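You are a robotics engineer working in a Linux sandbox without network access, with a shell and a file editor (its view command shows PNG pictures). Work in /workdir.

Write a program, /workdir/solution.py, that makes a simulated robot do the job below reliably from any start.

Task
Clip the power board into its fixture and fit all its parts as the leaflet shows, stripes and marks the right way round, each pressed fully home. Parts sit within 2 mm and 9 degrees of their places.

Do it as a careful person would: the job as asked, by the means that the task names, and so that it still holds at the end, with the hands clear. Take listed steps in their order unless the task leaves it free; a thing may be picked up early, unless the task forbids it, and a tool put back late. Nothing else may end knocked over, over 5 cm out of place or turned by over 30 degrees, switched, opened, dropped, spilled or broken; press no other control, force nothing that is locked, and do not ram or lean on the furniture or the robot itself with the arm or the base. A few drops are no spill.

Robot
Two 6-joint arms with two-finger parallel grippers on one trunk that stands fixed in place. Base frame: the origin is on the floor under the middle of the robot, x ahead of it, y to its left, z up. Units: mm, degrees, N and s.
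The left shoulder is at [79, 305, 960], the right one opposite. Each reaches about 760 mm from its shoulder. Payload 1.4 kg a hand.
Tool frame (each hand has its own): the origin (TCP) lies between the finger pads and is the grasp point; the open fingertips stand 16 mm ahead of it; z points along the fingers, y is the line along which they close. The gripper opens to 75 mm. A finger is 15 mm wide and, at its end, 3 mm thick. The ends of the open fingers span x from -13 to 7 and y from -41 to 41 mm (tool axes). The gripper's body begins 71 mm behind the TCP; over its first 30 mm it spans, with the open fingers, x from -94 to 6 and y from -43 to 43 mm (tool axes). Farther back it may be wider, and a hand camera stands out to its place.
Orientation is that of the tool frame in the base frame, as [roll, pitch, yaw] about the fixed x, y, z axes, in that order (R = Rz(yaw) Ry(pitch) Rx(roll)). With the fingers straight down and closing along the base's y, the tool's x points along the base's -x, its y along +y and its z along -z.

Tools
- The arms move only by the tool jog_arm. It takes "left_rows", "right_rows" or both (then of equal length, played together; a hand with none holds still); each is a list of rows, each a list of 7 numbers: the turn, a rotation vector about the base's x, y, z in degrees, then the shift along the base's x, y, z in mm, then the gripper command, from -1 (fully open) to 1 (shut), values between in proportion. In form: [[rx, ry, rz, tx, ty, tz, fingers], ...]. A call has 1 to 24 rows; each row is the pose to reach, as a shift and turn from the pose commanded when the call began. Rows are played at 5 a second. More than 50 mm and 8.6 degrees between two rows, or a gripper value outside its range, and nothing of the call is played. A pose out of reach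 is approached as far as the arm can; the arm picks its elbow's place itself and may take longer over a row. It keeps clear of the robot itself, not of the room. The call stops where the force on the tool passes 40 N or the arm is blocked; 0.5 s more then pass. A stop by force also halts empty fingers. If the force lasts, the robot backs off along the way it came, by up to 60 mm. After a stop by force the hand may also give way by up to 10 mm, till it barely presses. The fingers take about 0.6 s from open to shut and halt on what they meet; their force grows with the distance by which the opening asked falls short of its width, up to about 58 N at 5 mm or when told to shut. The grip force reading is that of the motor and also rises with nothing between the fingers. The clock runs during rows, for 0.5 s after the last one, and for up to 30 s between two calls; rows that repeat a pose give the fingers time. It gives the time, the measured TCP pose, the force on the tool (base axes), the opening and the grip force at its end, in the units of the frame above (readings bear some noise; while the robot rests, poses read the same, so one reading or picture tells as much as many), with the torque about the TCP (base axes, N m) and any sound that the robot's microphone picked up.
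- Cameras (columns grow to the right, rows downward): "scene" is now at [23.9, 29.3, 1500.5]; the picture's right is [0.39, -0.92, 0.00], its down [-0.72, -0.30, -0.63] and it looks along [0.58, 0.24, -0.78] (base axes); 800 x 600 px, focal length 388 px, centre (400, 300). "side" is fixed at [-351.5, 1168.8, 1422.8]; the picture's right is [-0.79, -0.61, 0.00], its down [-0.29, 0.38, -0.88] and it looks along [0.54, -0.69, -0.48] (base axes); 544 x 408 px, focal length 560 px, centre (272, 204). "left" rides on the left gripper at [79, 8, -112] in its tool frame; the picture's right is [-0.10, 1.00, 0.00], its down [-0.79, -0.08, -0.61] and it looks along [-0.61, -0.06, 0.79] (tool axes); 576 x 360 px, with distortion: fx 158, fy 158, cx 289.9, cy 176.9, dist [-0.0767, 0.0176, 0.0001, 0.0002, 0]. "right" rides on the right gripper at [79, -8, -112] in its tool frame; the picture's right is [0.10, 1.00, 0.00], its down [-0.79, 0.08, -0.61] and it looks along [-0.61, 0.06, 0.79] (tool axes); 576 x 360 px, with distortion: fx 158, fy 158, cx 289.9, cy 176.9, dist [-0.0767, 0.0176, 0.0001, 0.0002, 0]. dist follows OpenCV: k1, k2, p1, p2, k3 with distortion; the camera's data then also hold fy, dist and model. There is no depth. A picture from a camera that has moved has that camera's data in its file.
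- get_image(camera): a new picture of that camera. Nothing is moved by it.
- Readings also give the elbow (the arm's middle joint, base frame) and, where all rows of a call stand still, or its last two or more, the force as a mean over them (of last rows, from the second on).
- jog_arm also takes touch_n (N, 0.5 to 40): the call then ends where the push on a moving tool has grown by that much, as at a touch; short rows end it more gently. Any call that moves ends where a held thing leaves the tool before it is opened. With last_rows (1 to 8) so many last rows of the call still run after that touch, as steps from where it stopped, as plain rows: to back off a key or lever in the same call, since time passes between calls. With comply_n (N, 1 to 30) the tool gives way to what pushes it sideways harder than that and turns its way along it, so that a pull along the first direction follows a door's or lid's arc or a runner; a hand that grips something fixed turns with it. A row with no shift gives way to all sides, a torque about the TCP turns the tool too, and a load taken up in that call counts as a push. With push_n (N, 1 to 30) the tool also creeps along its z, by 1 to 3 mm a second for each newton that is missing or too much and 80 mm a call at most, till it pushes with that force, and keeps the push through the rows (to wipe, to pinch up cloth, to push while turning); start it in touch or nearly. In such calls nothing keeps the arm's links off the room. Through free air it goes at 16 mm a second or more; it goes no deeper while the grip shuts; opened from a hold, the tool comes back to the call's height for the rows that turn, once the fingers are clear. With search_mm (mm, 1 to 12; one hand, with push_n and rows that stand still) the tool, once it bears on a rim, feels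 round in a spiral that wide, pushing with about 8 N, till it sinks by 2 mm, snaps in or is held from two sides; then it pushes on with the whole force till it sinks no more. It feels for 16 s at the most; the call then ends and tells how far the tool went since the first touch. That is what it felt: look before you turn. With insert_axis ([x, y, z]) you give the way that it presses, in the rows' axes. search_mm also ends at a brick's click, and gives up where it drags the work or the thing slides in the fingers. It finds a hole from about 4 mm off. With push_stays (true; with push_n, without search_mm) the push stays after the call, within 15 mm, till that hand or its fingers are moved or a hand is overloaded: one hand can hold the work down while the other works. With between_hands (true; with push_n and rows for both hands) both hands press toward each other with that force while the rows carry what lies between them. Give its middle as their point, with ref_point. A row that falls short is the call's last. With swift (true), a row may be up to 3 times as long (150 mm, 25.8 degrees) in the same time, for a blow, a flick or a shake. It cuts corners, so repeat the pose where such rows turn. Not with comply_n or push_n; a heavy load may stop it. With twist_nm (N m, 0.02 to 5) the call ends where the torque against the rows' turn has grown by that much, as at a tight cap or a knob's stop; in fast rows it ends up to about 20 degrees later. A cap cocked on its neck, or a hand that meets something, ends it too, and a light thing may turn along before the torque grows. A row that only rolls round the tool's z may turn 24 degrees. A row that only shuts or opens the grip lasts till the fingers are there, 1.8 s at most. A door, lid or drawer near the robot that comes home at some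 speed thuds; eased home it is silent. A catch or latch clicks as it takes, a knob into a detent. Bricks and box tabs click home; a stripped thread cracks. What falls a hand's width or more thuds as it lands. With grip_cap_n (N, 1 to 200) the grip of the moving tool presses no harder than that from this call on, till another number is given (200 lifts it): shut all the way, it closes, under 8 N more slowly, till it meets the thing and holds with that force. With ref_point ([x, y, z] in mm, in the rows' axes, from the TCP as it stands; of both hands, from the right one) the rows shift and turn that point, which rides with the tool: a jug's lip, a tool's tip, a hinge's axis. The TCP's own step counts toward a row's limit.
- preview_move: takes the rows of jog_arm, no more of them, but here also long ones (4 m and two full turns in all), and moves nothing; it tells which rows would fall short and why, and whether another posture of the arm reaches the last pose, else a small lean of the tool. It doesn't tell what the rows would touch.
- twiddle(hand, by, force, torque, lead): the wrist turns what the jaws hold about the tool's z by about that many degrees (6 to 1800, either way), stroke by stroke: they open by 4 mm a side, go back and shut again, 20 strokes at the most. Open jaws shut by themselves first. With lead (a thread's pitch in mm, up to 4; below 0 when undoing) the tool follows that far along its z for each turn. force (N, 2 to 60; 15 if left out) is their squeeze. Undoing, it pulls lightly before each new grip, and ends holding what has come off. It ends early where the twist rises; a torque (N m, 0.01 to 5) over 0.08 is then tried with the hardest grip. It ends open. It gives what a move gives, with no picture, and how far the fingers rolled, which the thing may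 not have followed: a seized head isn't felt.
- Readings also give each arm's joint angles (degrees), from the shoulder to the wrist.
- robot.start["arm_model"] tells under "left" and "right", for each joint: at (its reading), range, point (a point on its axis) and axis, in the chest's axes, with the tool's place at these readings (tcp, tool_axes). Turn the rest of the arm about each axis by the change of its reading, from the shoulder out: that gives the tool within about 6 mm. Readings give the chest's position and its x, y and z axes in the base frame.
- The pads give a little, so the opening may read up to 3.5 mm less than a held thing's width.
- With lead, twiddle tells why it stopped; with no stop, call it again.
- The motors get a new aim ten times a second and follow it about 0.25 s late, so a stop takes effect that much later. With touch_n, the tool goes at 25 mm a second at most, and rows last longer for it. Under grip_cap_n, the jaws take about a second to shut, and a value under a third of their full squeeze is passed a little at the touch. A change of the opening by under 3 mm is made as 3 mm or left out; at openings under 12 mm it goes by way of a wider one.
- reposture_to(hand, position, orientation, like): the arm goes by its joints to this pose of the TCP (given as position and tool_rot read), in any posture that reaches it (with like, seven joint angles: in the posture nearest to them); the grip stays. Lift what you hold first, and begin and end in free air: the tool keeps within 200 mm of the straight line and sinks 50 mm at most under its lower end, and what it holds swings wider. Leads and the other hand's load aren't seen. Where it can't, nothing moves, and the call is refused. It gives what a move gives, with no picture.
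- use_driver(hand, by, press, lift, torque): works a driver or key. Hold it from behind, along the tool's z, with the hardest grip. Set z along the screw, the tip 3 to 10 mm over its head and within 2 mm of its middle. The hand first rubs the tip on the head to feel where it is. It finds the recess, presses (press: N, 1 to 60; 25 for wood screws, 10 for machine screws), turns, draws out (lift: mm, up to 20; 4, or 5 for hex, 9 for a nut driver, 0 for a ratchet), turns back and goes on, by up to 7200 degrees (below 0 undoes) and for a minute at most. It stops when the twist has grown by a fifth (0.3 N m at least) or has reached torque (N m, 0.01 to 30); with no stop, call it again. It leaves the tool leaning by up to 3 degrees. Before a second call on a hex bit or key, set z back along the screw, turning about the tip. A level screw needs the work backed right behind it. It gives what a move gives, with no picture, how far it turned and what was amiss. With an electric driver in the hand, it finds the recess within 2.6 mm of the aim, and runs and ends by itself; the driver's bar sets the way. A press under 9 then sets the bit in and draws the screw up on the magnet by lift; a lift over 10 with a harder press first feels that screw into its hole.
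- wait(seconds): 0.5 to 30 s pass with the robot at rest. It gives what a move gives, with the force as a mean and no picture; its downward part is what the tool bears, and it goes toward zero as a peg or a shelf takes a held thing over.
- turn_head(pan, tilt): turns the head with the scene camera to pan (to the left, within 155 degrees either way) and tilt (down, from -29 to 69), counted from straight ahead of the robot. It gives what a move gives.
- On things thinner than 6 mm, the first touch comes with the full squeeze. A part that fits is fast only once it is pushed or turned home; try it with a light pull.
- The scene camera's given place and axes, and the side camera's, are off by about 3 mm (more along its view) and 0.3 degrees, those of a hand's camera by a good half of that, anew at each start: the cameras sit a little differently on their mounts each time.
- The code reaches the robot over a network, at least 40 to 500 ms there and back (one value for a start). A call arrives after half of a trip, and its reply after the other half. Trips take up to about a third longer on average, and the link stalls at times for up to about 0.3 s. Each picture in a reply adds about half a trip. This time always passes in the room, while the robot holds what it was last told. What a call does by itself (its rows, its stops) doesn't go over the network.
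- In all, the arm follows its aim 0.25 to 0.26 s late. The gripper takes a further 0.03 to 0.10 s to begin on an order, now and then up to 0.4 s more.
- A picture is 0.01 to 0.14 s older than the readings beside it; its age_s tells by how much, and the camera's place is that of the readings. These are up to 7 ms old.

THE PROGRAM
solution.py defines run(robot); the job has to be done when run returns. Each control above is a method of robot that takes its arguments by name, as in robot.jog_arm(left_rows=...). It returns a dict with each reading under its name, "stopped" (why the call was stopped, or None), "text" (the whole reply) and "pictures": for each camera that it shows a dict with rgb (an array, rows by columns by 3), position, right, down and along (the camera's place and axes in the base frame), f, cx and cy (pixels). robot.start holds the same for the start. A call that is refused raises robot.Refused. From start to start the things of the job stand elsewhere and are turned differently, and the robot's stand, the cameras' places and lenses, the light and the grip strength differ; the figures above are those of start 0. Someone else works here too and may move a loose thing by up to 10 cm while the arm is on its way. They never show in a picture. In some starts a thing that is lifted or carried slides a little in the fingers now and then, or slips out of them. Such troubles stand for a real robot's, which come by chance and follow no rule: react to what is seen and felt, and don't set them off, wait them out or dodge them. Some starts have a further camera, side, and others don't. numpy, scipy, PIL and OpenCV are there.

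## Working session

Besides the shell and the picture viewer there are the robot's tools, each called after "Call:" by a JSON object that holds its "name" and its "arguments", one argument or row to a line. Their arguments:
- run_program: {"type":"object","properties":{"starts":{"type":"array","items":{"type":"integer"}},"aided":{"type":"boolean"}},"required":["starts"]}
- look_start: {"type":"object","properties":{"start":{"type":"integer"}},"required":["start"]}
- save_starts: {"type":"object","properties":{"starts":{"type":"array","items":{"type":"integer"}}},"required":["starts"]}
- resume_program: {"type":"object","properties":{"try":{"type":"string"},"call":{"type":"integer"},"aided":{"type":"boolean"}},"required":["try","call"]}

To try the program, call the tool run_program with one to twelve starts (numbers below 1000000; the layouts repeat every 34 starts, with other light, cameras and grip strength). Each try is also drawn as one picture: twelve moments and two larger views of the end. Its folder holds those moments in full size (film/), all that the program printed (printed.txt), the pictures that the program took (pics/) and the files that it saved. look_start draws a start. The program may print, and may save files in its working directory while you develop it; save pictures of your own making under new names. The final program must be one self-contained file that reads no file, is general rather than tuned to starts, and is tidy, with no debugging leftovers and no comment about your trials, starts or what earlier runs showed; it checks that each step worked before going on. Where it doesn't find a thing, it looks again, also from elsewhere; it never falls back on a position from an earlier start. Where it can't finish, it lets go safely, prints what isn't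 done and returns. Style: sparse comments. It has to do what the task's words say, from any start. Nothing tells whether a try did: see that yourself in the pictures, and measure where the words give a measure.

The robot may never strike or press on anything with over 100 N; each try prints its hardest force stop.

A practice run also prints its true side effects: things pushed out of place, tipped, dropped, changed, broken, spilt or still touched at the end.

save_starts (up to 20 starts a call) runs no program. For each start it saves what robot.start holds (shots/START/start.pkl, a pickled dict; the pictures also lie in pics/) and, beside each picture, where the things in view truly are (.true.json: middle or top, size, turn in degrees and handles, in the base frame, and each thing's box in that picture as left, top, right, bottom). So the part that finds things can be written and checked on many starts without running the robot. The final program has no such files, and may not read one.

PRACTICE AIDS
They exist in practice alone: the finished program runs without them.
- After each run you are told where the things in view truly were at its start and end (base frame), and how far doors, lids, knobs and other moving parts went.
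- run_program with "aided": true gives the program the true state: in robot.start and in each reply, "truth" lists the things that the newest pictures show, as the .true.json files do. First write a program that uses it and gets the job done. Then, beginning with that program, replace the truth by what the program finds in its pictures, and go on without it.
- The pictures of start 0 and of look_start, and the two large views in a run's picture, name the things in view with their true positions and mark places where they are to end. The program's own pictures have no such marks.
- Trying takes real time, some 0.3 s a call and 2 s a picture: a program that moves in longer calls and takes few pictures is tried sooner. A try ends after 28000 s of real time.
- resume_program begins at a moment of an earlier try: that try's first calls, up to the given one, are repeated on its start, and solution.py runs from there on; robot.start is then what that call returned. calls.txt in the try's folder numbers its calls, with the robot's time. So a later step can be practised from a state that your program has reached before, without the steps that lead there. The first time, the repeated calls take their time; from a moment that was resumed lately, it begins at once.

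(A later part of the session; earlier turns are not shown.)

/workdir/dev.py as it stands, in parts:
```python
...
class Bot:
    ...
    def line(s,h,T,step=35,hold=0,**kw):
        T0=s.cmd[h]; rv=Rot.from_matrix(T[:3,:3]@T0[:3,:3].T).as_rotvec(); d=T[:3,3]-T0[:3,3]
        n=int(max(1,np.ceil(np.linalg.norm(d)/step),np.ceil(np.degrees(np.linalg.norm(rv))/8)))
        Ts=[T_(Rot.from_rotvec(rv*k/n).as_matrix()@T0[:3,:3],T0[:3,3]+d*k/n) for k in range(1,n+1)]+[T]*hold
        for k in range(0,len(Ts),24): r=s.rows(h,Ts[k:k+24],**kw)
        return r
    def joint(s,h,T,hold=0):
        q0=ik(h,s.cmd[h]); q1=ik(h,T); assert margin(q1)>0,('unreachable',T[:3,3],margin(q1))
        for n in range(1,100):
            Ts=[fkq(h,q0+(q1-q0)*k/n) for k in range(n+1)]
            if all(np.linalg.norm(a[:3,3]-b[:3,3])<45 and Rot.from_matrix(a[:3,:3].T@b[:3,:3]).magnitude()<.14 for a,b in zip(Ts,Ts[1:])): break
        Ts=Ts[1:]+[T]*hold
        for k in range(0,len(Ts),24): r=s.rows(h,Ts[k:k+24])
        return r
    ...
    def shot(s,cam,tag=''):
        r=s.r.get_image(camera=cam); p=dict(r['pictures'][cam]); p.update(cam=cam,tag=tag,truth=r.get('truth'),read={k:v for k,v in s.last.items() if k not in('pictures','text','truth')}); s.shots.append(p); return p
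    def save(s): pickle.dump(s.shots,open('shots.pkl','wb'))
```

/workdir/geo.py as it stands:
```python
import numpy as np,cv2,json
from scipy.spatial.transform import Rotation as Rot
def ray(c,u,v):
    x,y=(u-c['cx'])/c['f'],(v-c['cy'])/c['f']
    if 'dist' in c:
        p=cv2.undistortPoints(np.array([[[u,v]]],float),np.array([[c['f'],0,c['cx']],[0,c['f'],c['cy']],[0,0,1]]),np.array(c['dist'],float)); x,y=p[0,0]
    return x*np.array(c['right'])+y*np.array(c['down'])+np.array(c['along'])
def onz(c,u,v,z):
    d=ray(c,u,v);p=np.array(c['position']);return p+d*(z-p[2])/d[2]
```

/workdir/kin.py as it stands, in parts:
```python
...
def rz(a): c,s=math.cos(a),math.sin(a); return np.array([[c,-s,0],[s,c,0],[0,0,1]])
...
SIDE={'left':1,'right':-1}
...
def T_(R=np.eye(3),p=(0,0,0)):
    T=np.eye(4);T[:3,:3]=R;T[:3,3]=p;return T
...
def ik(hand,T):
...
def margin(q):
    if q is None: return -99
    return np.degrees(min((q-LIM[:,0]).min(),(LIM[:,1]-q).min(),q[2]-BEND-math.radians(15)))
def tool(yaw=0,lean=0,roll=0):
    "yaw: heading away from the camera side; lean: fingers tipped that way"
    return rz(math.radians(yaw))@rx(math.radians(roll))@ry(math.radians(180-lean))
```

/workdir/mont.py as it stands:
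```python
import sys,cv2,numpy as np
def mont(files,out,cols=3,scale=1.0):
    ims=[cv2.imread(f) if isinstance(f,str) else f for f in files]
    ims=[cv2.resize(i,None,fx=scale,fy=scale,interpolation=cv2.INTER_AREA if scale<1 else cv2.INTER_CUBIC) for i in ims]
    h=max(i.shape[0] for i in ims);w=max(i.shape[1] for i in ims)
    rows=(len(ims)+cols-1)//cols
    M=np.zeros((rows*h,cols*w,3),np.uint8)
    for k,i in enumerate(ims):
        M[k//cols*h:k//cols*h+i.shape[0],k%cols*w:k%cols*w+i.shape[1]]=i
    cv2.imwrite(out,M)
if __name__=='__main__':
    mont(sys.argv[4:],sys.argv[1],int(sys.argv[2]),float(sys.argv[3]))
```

```bash
cd /workdir
python3 - <<'E'
from geo import *
from mont import mont
ims=[]
for s in (22,25,14,28):
    ims.append(cv2.imread(f'shots/{s}/pics/000_side.png'))
mont(ims,'v/m.png',2,1.6)
E
cat > solution.py <<'E'
import sys; sys.path.insert(0,'/workdir')
from dev import *
def camtool(h,cam,yaw,lean,roll=0):
    R=tool(yaw,lean,roll); return T_(R,np.array(cam)-R@[79,8*SIDE[h],-112])
def run(robot):
    b=Bot(robot)
    for h in SIDE: b.g[h]=1; b.joint(h,T_(tool(),[200,560*SIDE[h],1000]))
    tr=b.shot('scene')['truth']
    for t in tr:
        c=np.array(t['centre'])
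        if 'clip' in t['name'] or 'plate' in t['name']: continue
        h='left' if c[1]>0 else 'right'; o='right' if c[1]>0 else 'left'
        if b.cmd[o][1,3]*SIDE[o]<400:
            b.line(o,T_(b.cmd[o][:3,:3],b.cmd[o][:3,3]+[0,0,60])); b.joint(o,T_(tool(),[200,560*SIDE[o],1000]))
        views=[]
        if t['name']=='power board':
            for dx in (-60,0,60):
                for dy in (-80,-25,25,80): views.append(camtool(h,c+[dx-45,dy,85],0,25))
        else:
            for yaw in (-120,-80,-40,0,40,80,120):
                for lean in (45,30,15):
                    a=math.radians(lean+37.6-40); H={45:62,30:90,15:120}[lean]
                    T=camtool(h,c+rz(math.radians(yaw))@[-H*math.tan(a),0,H],yaw,lean)
                    if margin(ik(h,T))>5 and T[0,3]<680: views.append(T); break
        up=lambda T:T_(T[:3,:3],T[:3,3]+[0,0,50])
        views=[T for T in views if margin(ik(h,T))>3 and margin(ik(h,up(T)))>0]
        if not views: continue
        b.joint(h,up(views[0]))
        for T in views:
            b.joint(h,T,hold=1); b.shot(h,(t['name'],c))
        b.joint(h,up(T))
    b.save()
E
```

```text
(no output)
```

View /workdir/v/m.png

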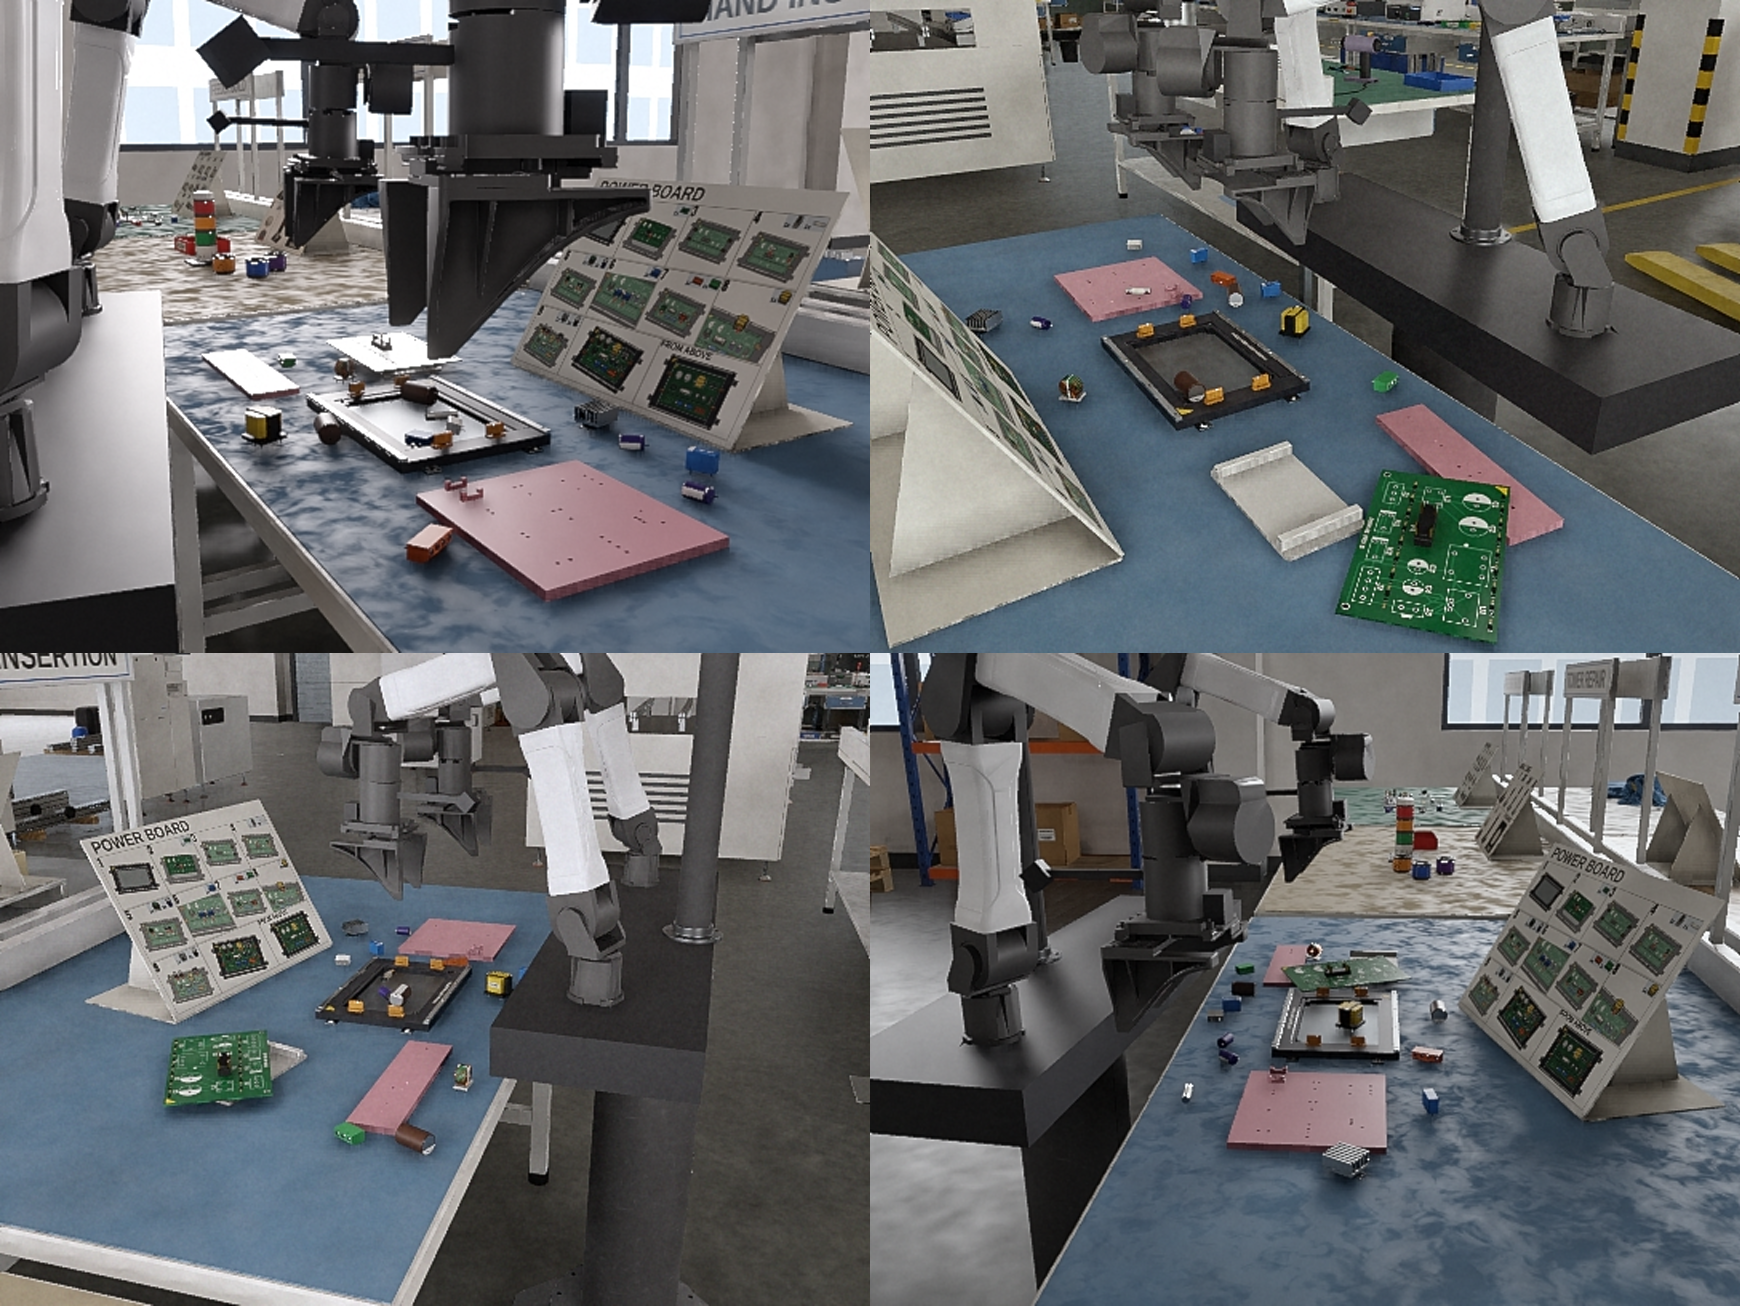

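Call:
{"name": "run_program", "arguments": {
  "starts": [22,25,14],
  "aided": true
}}

```text
start 22: the program ran to its end; ended at 279 s after 187 calls; force stops 0; side effects: none; picture: runs/006_start22/film.png
truly, at the start (base frame, mm): power board middle [479.0, 396.0, 767.0], turned -81.0 degrees; signal header middle [468.0, 61.0, 748.0], turned 162.0 degrees; small capacitor middle [620.0, -186.0, 748.0], turned 30.0 degrees; small capacitor middle [631.0, -46.0, 748.0], turned 64.0 degrees; board relay middle [656.0, -131.0, 753.0], turned -52.0 degrees; board relay middle [416.0, 30.0, 748.0], turned -50.0 degrees; ring choke middle [393.0, 307.0, 756.0], turned 31.0 degrees; transformer middle [261.0, 94.0, 759.0], turned 120.0 degrees; three-way terminal middle [329.0, 425.0, 747.0], turned 93.0 degrees; four-way terminal middle [355.0, -206.0, 747.0], turned 45.0 degrees; large capacitor middle [328.0, 82.0, 752.0], turned -150.0 degrees; large capacitor middle [462.0, 177.0, 754.0], turned -130.0 degrees; finned regulator middle [627.0, 38.0, 751.0], turned 117.0 degrees; cartridge fuse middle [467.0, 110.0, 746.0], turned -179.0 degrees; front left swing clip middle [387.0, 206.0, 759.0], turned to 0.0 degrees (shut 0.0, open 90.0); back left swing clip middle [449.0, 219.0, 759.0], turned to 0.0 degrees (shut 0.0, open 90.0)
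truly, at the end (base frame, mm): power board middle [472.0, 446.0, 767.0], turned -26.0 degrees; signal header middle [478.0, 65.0, 748.0], turned -178.0 degrees; small capacitor middle [620.0, -186.0, 748.0], turned 30.0 degrees; small capacitor middle [631.0, -46.0, 748.0], turned 64.0 degrees; board relay middle [656.0, -131.0, 753.0], turned -52.0 degrees; board relay middle [416.0, 30.0, 748.0], turned -50.0 degrees; ring choke middle [393.0, 307.0, 756.0], turned 31.0 degrees; transformer middle [261.0, 94.0, 759.0], turned 120.0 degrees; three-way terminal middle [329.0, 425.0, 747.0], turned 93.0 degrees; four-way terminal middle [355.0, -206.0, 747.0], turned 45.0 degrees; large capacitor middle [328.0, 82.0, 752.0], turned -150.0 degrees; large capacitor middle [462.0, 177.0, 754.0], turned -130.0 degrees; finned regulator middle [627.0, 38.0, 751.0], turned 117.0 degrees; cartridge fuse middle [463.0, 113.0, 746.0], turned -179.0 degrees; board rest middle [479.0, 396.0, 748.0], turned -80.0 degrees; narrow kitting plate middle [271.0, 382.0, 744.0], turned -78.0 degrees
truly, parts that move: front left swing clip turns from 0 (shut) to 90 (open) degrees: 0 at the start, 0 to 0 on the way, 0 at the end; back left swing clip turns from 0 (shut) to 90 (open) degrees: 0 at the start, 0 to 0 on the way, 0 at the end; front right swing clip turns from 0 (shut) to 90 (open) degrees: 0 at the start, 0 to 1.2 on the way, 1.2 at the end; back right swing clip turns from 0 (shut) to 90 (open) degrees: 0 at the start, 0 to 20 on the way, 20 at the end

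start 25: the program ran to its end; ended at 200 s after 197 calls; force stops 0; side effects: none; picture: runs/006_start25/film.png
truly, at the start (base frame, mm): power board middle [342.0, 422.0, 756.0], turned 46.0 degrees; signal header middle [334.0, -520.0, 746.0], turned -119.0 degrees; small capacitor middle [344.0, -216.0, 748.0], turned 153.0 degrees; small capacitor middle [558.0, -238.0, 748.0], turned -146.0 degrees; board relay middle [254.0, -392.0, 753.0], turned -164.0 degrees; board relay middle [213.0, -187.0, 753.0], turned 174.0 degrees; ring choke middle [568.0, -4.0, 756.0], turned 139.0 degrees; transformer middle [241.0, -45.0, 759.0], turned 39.0 degrees; three-way terminal middle [210.0, 141.0, 747.0], turned -152.0 degrees; four-way terminal middle [256.0, -281.0, 747.0], turned -68.0 degrees; large capacitor middle [436.0, 48.0, 754.0], turned -163.0 degrees; large capacitor middle [267.0, -202.0, 752.0], turned -168.0 degrees; finned regulator middle [633.0, -273.0, 751.0], turned -42.0 degrees; cartridge fuse middle [399.0, -281.0, 754.0], turned -28.0 degrees; front left swing clip middle [358.0, 91.0, 759.0], turned to 0.0 degrees (shut 0.0, open 90.0); front right swing clip middle [374.0, -127.0, 759.0], turned to 0.0 degrees (shut 0.0, open 90.0)
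truly, at the end (base frame, mm): power board middle [341.0, 426.0, 756.0], turned 46.0 degrees; signal header middle [334.0, -520.0, 746.0], turned -119.0 degrees; small capacitor middle [344.0, -216.0, 748.0], turned 153.0 degrees; small capacitor middle [558.0, -238.0, 748.0], turned -146.0 degrees; board relay middle [254.0, -392.0, 753.0], turned -164.0 degrees; board relay middle [213.0, -187.0, 753.0], turned 174.0 degrees; ring choke middle [568.0, -4.0, 756.0], turned 139.0 degrees; transformer middle [198.0, -50.0, 759.0], turned 127.0 degrees; three-way terminal middle [210.0, 141.0, 747.0], turned -152.0 degrees; four-way terminal middle [256.0, -281.0, 747.0], turned -68.0 degrees; large capacitor middle [436.0, 48.0, 754.0], turned -163.0 degrees; large capacitor middle [267.0, -202.0, 752.0], turned -168.0 degrees; finned regulator middle [633.0, -273.0, 751.0], turned -42.0 degrees; cartridge fuse middle [399.0, -281.0, 754.0], turned -28.0 degrees; wide kitting plate middle [405.0, -333.0, 749.0], turned -86.0 degrees; back right swing clip middle [438.0, -122.0, 759.0], turned to 0.0 degrees (shut 0.0, open 90.0)
truly, parts that move: front left swing clip turns from 0 (shut) to 90 (open) degrees: 0 at the start, 0 to 0 on the way, 0 at the end; front right swing clip turns from 0 (shut) to 90 (open) degrees: 0 at the start, 0 to 27.7 on the way, 27.7 at the end; back right swing clip turns from 0 (shut) to 90 (open) degrees: 0 at the start, 0 to 0 on the way, 0 at the end; back left swing clip turns from 0 (shut) to 90 (open) degrees: 0 at the start, 0 to 0 on the way, 0 at the end
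rm can: row 1 (row 1: joint 4 at its end (1 is at the shoulder); short by 9.0 mm and 0.0 degrees)']
  TXT ['left hand out of reach, approached as far as the arm can: row 2 (row 2: joint 4 at its end (1 is at the shoulder); short by 31.0 mm and 6.0 degrees)']
  TXT ['right hand out of reach, approached as far as the arm can: row 1 (row 1: joint 4 at its end (1 is at the shoulder); short by 27.0 mm and 6.0 degrees)']
  TXT ["right hand out of reach, approached as far as the arm can: row 1 (row 1: the arm can't take that pose from this posture; short by 4.0 mm and 3.0 degrees)"]
  TXT ['right hand out of reach, approached as far as the arm can: row 1 (row 1: joint 6 at its end (1 is at the shoulder); short by 4.0 mm and 3.0 degrees)']
  TXT ['right hand out of reach, approached as far as the arm can: row 1 (row 1: joint 6 at its end (1 is at the shoulder); short by 8.0 mm and 6.0 degrees)']
  TXT ['right hand out of reach, approached as far as the arm can: row 1 (row 1: joint 6 at its end (1 is at the shoulder); short by 8.0 mm and 7.0 degrees)']
  TXT ['right hand out of reach, approached as far as the arm can: row 1 (row 1: joint 6 at its end (1 is at the shoulder); short by 9.0 mm and 7.0 degrees)']
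  TXT ['right hand out of reach, approached as far as the arm can: row 2 (row 2: joint 4 at its end (1 is at the shoulder); short by 6.0 mm and 6.0 degrees)']
  TXT ['right hand out of reach, approached as far as the arm can: row 1 (row 1: joint 4 at its end (1 is at the shoulder); short by 9.0 mm and 8.0 degrees)']
  TXT ['right hand out of reach, approached as far as the arm can: row 1 (row 1: joint 5 at its end (1 is at the shoulder); short by 6.0 mm and 6.0 degrees)']
  TXT ['right hand out of reach, approached as far as the arm can: row 1 (row 1: joint 5 at its end (1 is at the shoulder); short by 9.0 mm and 5.0 degrees)']
  TXT ['right hand out of reach, approached as far as the arm can: row 1 (row 1: joint 5 at its end (1 is at the shoulder); short by 9.0 mm and 6.0 degrees)']
  TXT ['right hand out of reach, approached as far as the arm can: row 1 (row 1: joint 5, 6 at its end (1 is at the shoulder); short by 6.0 mm and 6.0 degrees)']
  TXT ['right hand out of reach, approached as far as the arm can: row 1 (row 1: joint 5, 6 at its end (1 is at the shoulder); short by 9.0 mm and 7.0 degrees)']
  TXT ['right hand out of reach, approached as far as the arm can: row 1 (row 1: joint 5, 6 at its end (1 is at the shoulder); short by 8.0 mm and 6.0 degrees)']

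start 14: the program ran to its end; ended at 318 s after 214 calls; force stops 4, the hardest at 52 N; side effects: pb pad1 was pushed out of place; picture: runs/006_start14/film.png
truly, at the start (base frame, mm): power board middle [528.0, 434.0, 767.0], turned -60.0 degrees; signal header middle [545.0, -21.0, 746.0], turned -81.0 degrees; small capacitor middle [417.0, 107.0, 749.0], turned 47.0 degrees; small capacitor middle [502.0, -220.0, 748.0], turned 91.0 degrees; board relay middle [505.0, -86.0, 753.0], turned -36.0 degrees; board relay middle [210.0, -25.0, 753.0], turned -16.0 degrees; ring choke middle [211.0, 374.0, 756.0], turned -94.0 degrees; transformer middle [244.0, 45.0, 759.0], turned 163.0 degrees; three-way terminal middle [302.0, 531.0, 747.0], turned 156.0 degrees; four-way terminal middle [349.0, -67.0, 749.0], turned 37.0 degrees; large capacitor middle [386.0, 119.0, 754.0], turned 0.0 degrees; large capacitor middle [227.0, 528.0, 752.0], turned -80.0 degrees; finned regulator middle [593.0, -193.0, 751.0], turned -30.0 degrees; cartridge fuse middle [444.0, 24.0, 746.0], turned -93.0 degrees; front left swing clip middle [367.0, 195.0, 759.0], turned to 0.0 degrees (shut 0.0, open 90.0); back left swing clip middle [431.0, 196.0, 759.0], turned to 0.0 degrees (shut 0.0, open 90.0)
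truly, at the end (base frame, mm): power board middle [528.0, 434.0, 767.0], turned -60.0 degrees; signal header middle [543.0, -20.0, 746.0], turned -80.0 degrees; small capacitor middle [417.0, 107.0, 749.0], turned 47.0 degrees; small capacitor middle [502.0, -220.0, 748.0], turned 91.0 degrees; board relay middle [505.0, -86.0, 753.0], turned -36.0 degrees; board relay middle [210.0, -25.0, 753.0], turned -16.0 degrees; ring choke middle [211.0, 374.0, 756.0], turned -94.0 degrees; transformer middle [244.0, 45.0, 759.0], turned 163.0 degrees; three-way terminal middle [239.0, 534.0, 747.0], turned 117.0 degrees; four-way terminal middle [349.0, -67.0, 749.0], turned 37.0 degrees; large capacitor middle [386.0, 119.0, 754.0], turned 0.0 degrees; large capacitor middle [207.0, 526.0, 752.0], turned -87.0 degrees; finned regulator middle [600.0, -169.0, 751.0], turned -54.0 degrees; cartridge fuse middle [444.0, 24.0, 746.0], turned -93.0 degrees; board rest middle [502.0, 415.0, 748.0], turned -102.0 degrees; narrow kitting plate middle [282.0, 336.0, 744.0], turned -91.0 degrees
truly, parts that move: front left swing clip turns from 0 (shut) to 90 (open) degrees: 0 at the start, 0 to 0 on the way, 0 at the end; back left swing clip turns from 0 (shut) to 90 (open) degrees: 0 at the start, 0 to 0 on the way, 0 at the end; front right swing clip turns from 0 (shut) to 90 (open) degrees: 0 at the start, 0 to 0 on the way, 0 at the end; back right swing clip turns from 0 (shut) to 90 (open) degrees: 0 at the start, 0 to 0 on the way, 0 at the end
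st at 52 N']
  TXT ['left hand out of reach, approached as far as the arm can: row 3 (row 3: joint 4 at its end (1 is at the shoulder); short by 8.0 mm and 3.0 degrees)', 'stops so far: 3, the hardest at 52 N']
  TXT ['stops so far: 3, the hardest at 52 N']
  TXT ['stops so far: 3, the hardest at 52 N']
  TXT ['stops so far: 3, the hardest at 52 N']
  TXT ['stops so far: 3, the hardest at 52 N']
  TXT ['left hand out of reach, approached as far as the arm can: row 5 (row 5: joint 6 at its end (1 is at the shoulder); short by 5.0 mm and 4.0 degrees)', 'stops so far: 3, the hardest at 52 N']
  TXT ['left hand out of reach, approached as far as the arm can: row 1 (row 1: joint 6 at its end (1 is at the shoulder); short by 8.0 mm and 7.0 degrees)', 'stops so far: 3, the hardest at 52 N']
  TXT ['left hand out of reach, approached as far as the arm can: row 1 (row 1: joint 6 at its end (1 is at the shoulder); short by 7.0 mm and 5.0 degrees)', 'stops so far: 3, the hardest at 52 N']
  TXT ['stops so far: 3, the hardest at 52 N']
  TXT ['left hand out of reach, approached as far as the arm can: row 8 (row 8: joint 4 at its end (1 is at the shoulder); short by 9.0 mm and 6.0 degrees)', 'stops so far: 3, the hardest at 52 N']
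STOP stopped in row 3 (left hand): the force on the tool passed its limit at 40 N (the readings are from after the stop); the commanded pose is now the measured one
  TXT ['stops so far: 4, the hardest at 52 N', 'stopped in row 3 (left hand): the force on the tool passed its limit at 40 N (the readings are from after the stop); the commanded pose is now the measured one']
  TXT ['stops so far: 4, the hardest at 52 N']
  TXT ['left hand out of reach, approached as far as the arm can: row 3 (row 3: joint 6 at its end (1 is at the shoulder); short by 10.0 mm and 8.0 degrees)', 'stops so far: 4, the hardest at 52 N']
  TXT ['left hand out of reach, approached as far as the arm can: row 1 (row 1: joint 6 at its end (1 is at the shoulder); short by 8.0 mm and 7.0 degrees)', 'stops so far: 4, the hardest at 52 N']
  TXT ['left hand out of reach, approached as far as the arm can: row 1 (row 1: joint 6 at its end (1 is at the shoulder); short by 8.0 mm and 7.0 degrees)', 'stops so far: 4, the hardest at 52 N']
  TXT ['left hand out of reach, approached as far as the arm can: row 1 (row 1: joint 6 at its end (1 is at the shoulder); short by 7.0 mm and 7.0 degrees)', 'stops so far: 4, the hardest at 52 N']
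  TXT ['stops so far: 4, the hardest at 52 N']
```

```bash
cd /workdir; for s in 22 25 14; do grep -v "^  TXT \['stops" runs/006_start$s/printed.txt | head -3 | cut -c1-260; done
cat > crop.py <<'E'
import pickle,sys,numpy as np,cv2
def K(p): return np.array([[p['f'],0,p['cx']],[0,p['f'],p['cy']],[0,0,1]])
def proj(p,X):
    X=np.asarray(X,float).reshape(-1,3)-p['position']; C=np.stack([X@p['right'],X@p['down'],X@p['along']],1)
    return cv2.projectPoints(C,np.zeros(3),np.zeros(3),K(p),np.array(p.get('dist',[0]*5),float))[0].reshape(-1,2)
def look(p,c,half=40,n=300):
    d=np.array(c)-p['position']; L=np.linalg.norm(d); d/=L
    r=np.cross(d,[0,0,1.]); r/=np.linalg.norm(r); u=np.cross(d,r)
    g=np.linspace(-half,half,n); X=np.array(c)+g[None,:,None]*r+g[:,None,None]*u
    m=proj(p,X).reshape(n,n,2).astype(np.float32)
    return cv2.remap(p['rgb'][...,::-1],m[...,0],m[...,1],cv2.INTER_CUBIC)
E
python3 - <<'E'
from crop import *
from mont import mont
import collections
D=collections.defaultdict(list)
for s in (22,25,14):
    for p in pickle.load(open(f'runs/006_start{s}/shots.pkl','rb')):
        if p['tag'] and p['tag'][0]!='power board':
            D[p['tag'][0]].append((np.linalg.norm(p['position']-p['tag'][1]),look(p,p['tag'][1],36,240)))
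names=list(D);print({k:len(v) for k,v in D.items()})
for k,grp in enumerate((names[:5],names[5:])):
    ims=[]
    for n in grp:
        l=[i for d,i in sorted(D[n],key=lambda a:a[0])][:8]; l+=[l[0]*0]*(8-len(l)); ims+=l
    mont(ims,f'v/m{k}.png',8)
E
```

```text
  TXT ["right hand out of reach, approached as far as the arm can: row 10 (row 10: the arm would meet the robot's body; short by 4.0 mm and 7.0 degrees)"]
  TXT ["right hand out of reach, approached as far as the arm can: row 3 (row 3: the arm would meet the robot's body; short by 7.0 mm and 5.0 degrees)"]
  TXT ["right hand out of reach, approached as far as the arm can: row 1 (row 1: the arm would meet the robot's body; short by 9.0 mm and 7.0 degrees)"]
  TXT ["right hand out of reach, approached as far as the arm can: row 2 (row 2: the arm would meet the robot's body; short by 4.0 mm and 8.0 degrees)"]
  TXT ["right hand out of reach, approached as far as the arm can: row 1 (row 1: the arm would meet the robot's body; short by 25.0 mm and 0.0 degrees)"]
  TXT ["right hand out of reach, approached as far as the arm can: row 1 (row 1: the arm would meet the robot's body; short by 10.0 mm and 6.0 degrees)"]
{'signal header': 15, 'small capacitor': 25, 'board relay': 29, 'ring choke': 13, 'transformer': 16, 'three-way terminal': 18, 'four-way terminal': 19, 'large capacitor': 35, 'cartridge fuse': 19, 'board rest': 12, 'finned regulator': 4}
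```

View /workdir/v/m0.png

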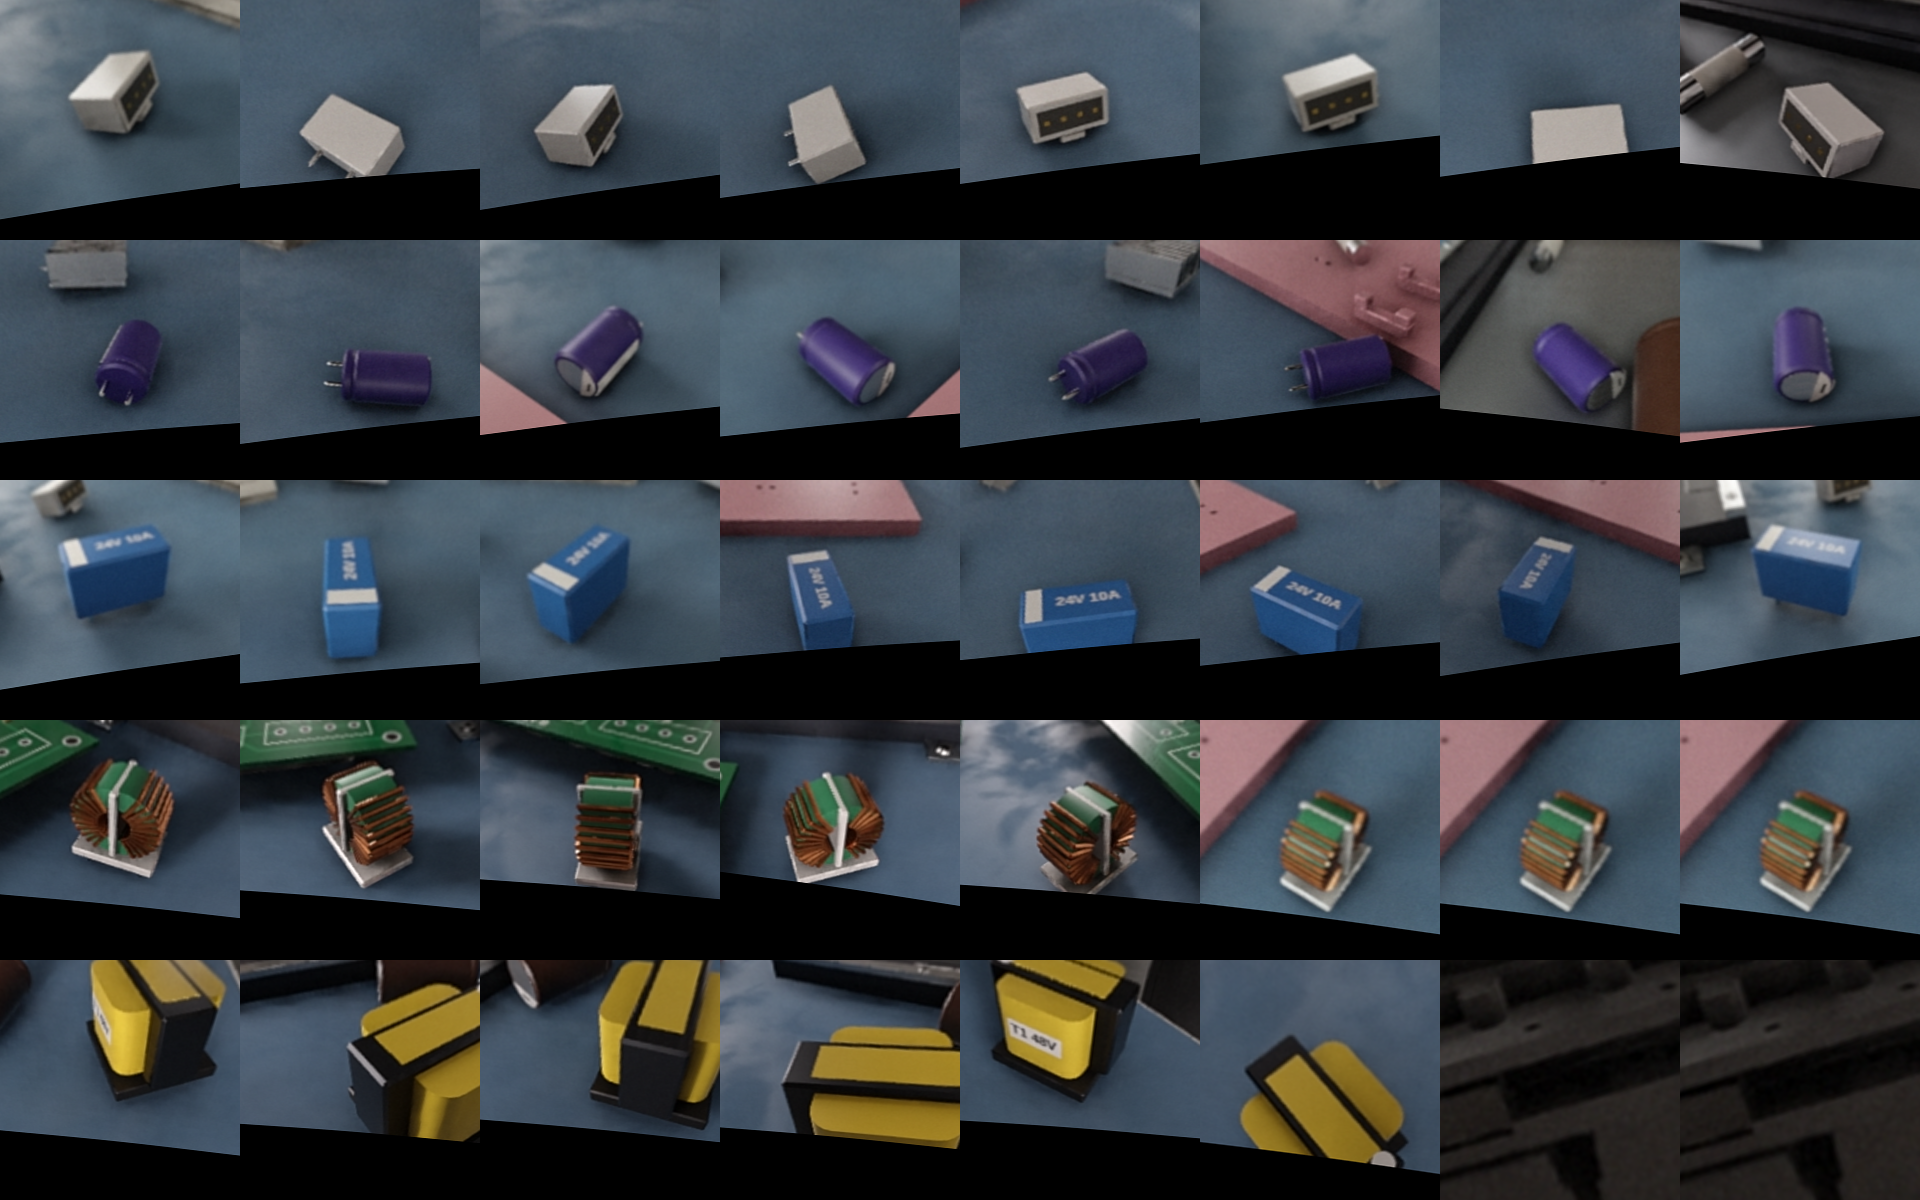

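View /workdir/v/m1.png

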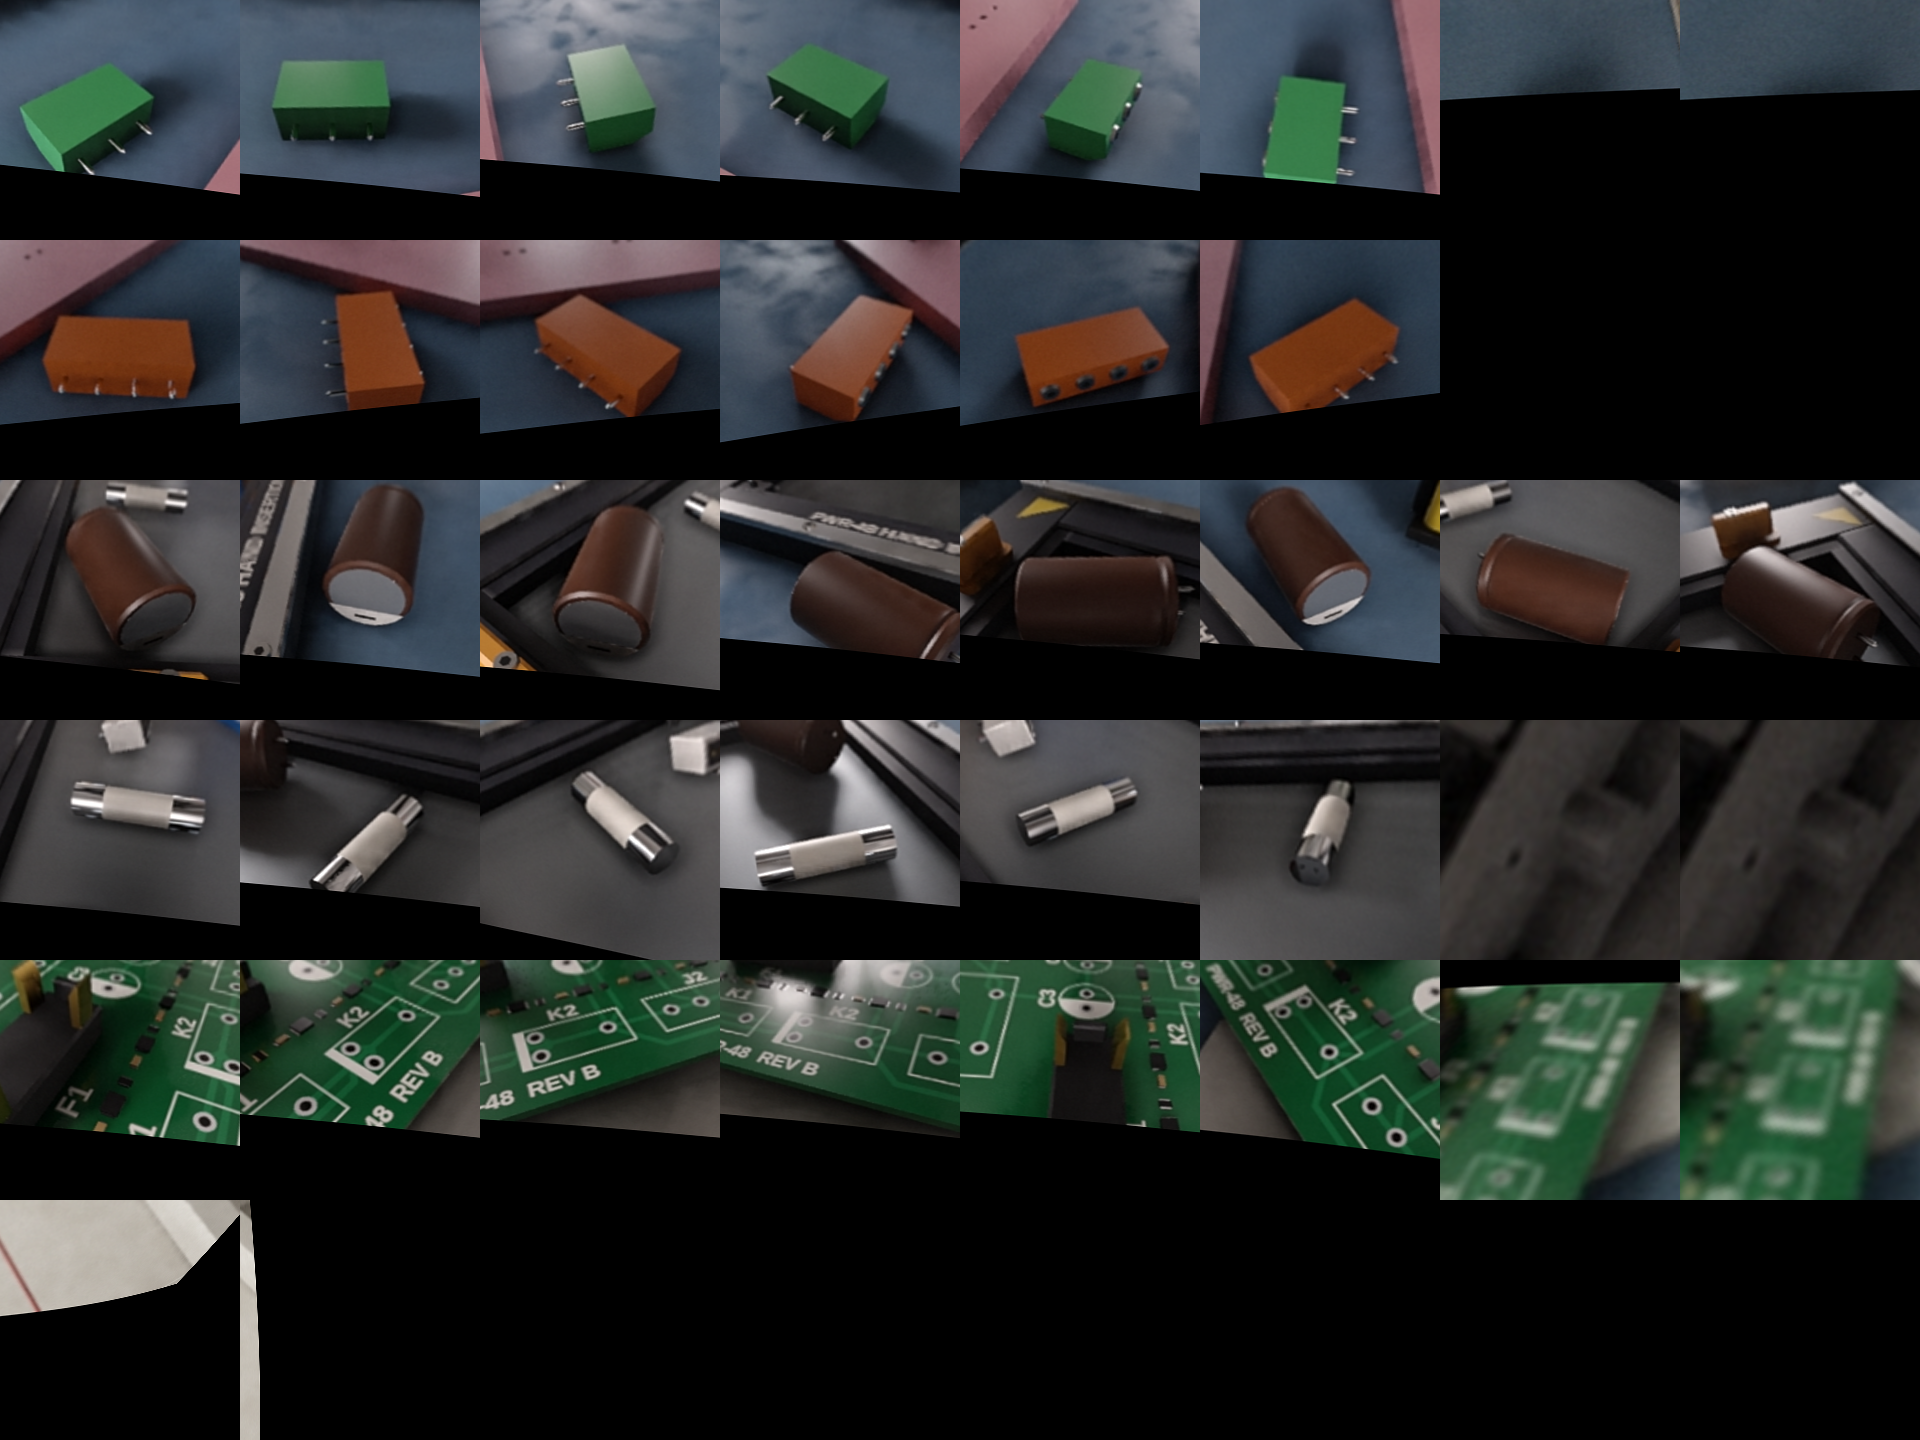

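```bash
cd /workdir
python3 - <<'E'
from crop import *
from mont import mont
ims=[]
for s in (22,14):
    S=[p for p in pickle.load(open(f'runs/006_start{s}/shots.pkl','rb')) if p['tag'] and p['tag'][0]=='power board']
    print(s,len(S),[p['position'].round().tolist() for p in S])
    ims+=[S[k]['rgb'][::-1,::-1,::-1].copy() for k in (1,2,6)]
mont(ims,'v/m.png',2,1.6)
E
```

```text
22 12 [[376.0, 317.0, 857.0], [372.0, 369.0, 854.0], [373.0, 418.0, 855.0], [373.0, 474.0, 855.0], [433.0, 316.0, 856.0], [433.0, 370.0, 855.0], [434.0, 420.0, 855.0], [434.0, 475.0, 856.0], [496.0, 316.0, 858.0], [494.0, 369.0, 857.0], [494.0, 419.0, 857.0], [495.0, 473.0, 858.0]]
14 7 [[425.0, 355.0, 860.0], [421.0, 409.0, 856.0], [422.0, 460.0, 856.0], [424.0, 516.0, 858.0], [482.0, 354.0, 855.0], [484.0, 408.0, 857.0], [485.0, 458.0, 857.0]]
```

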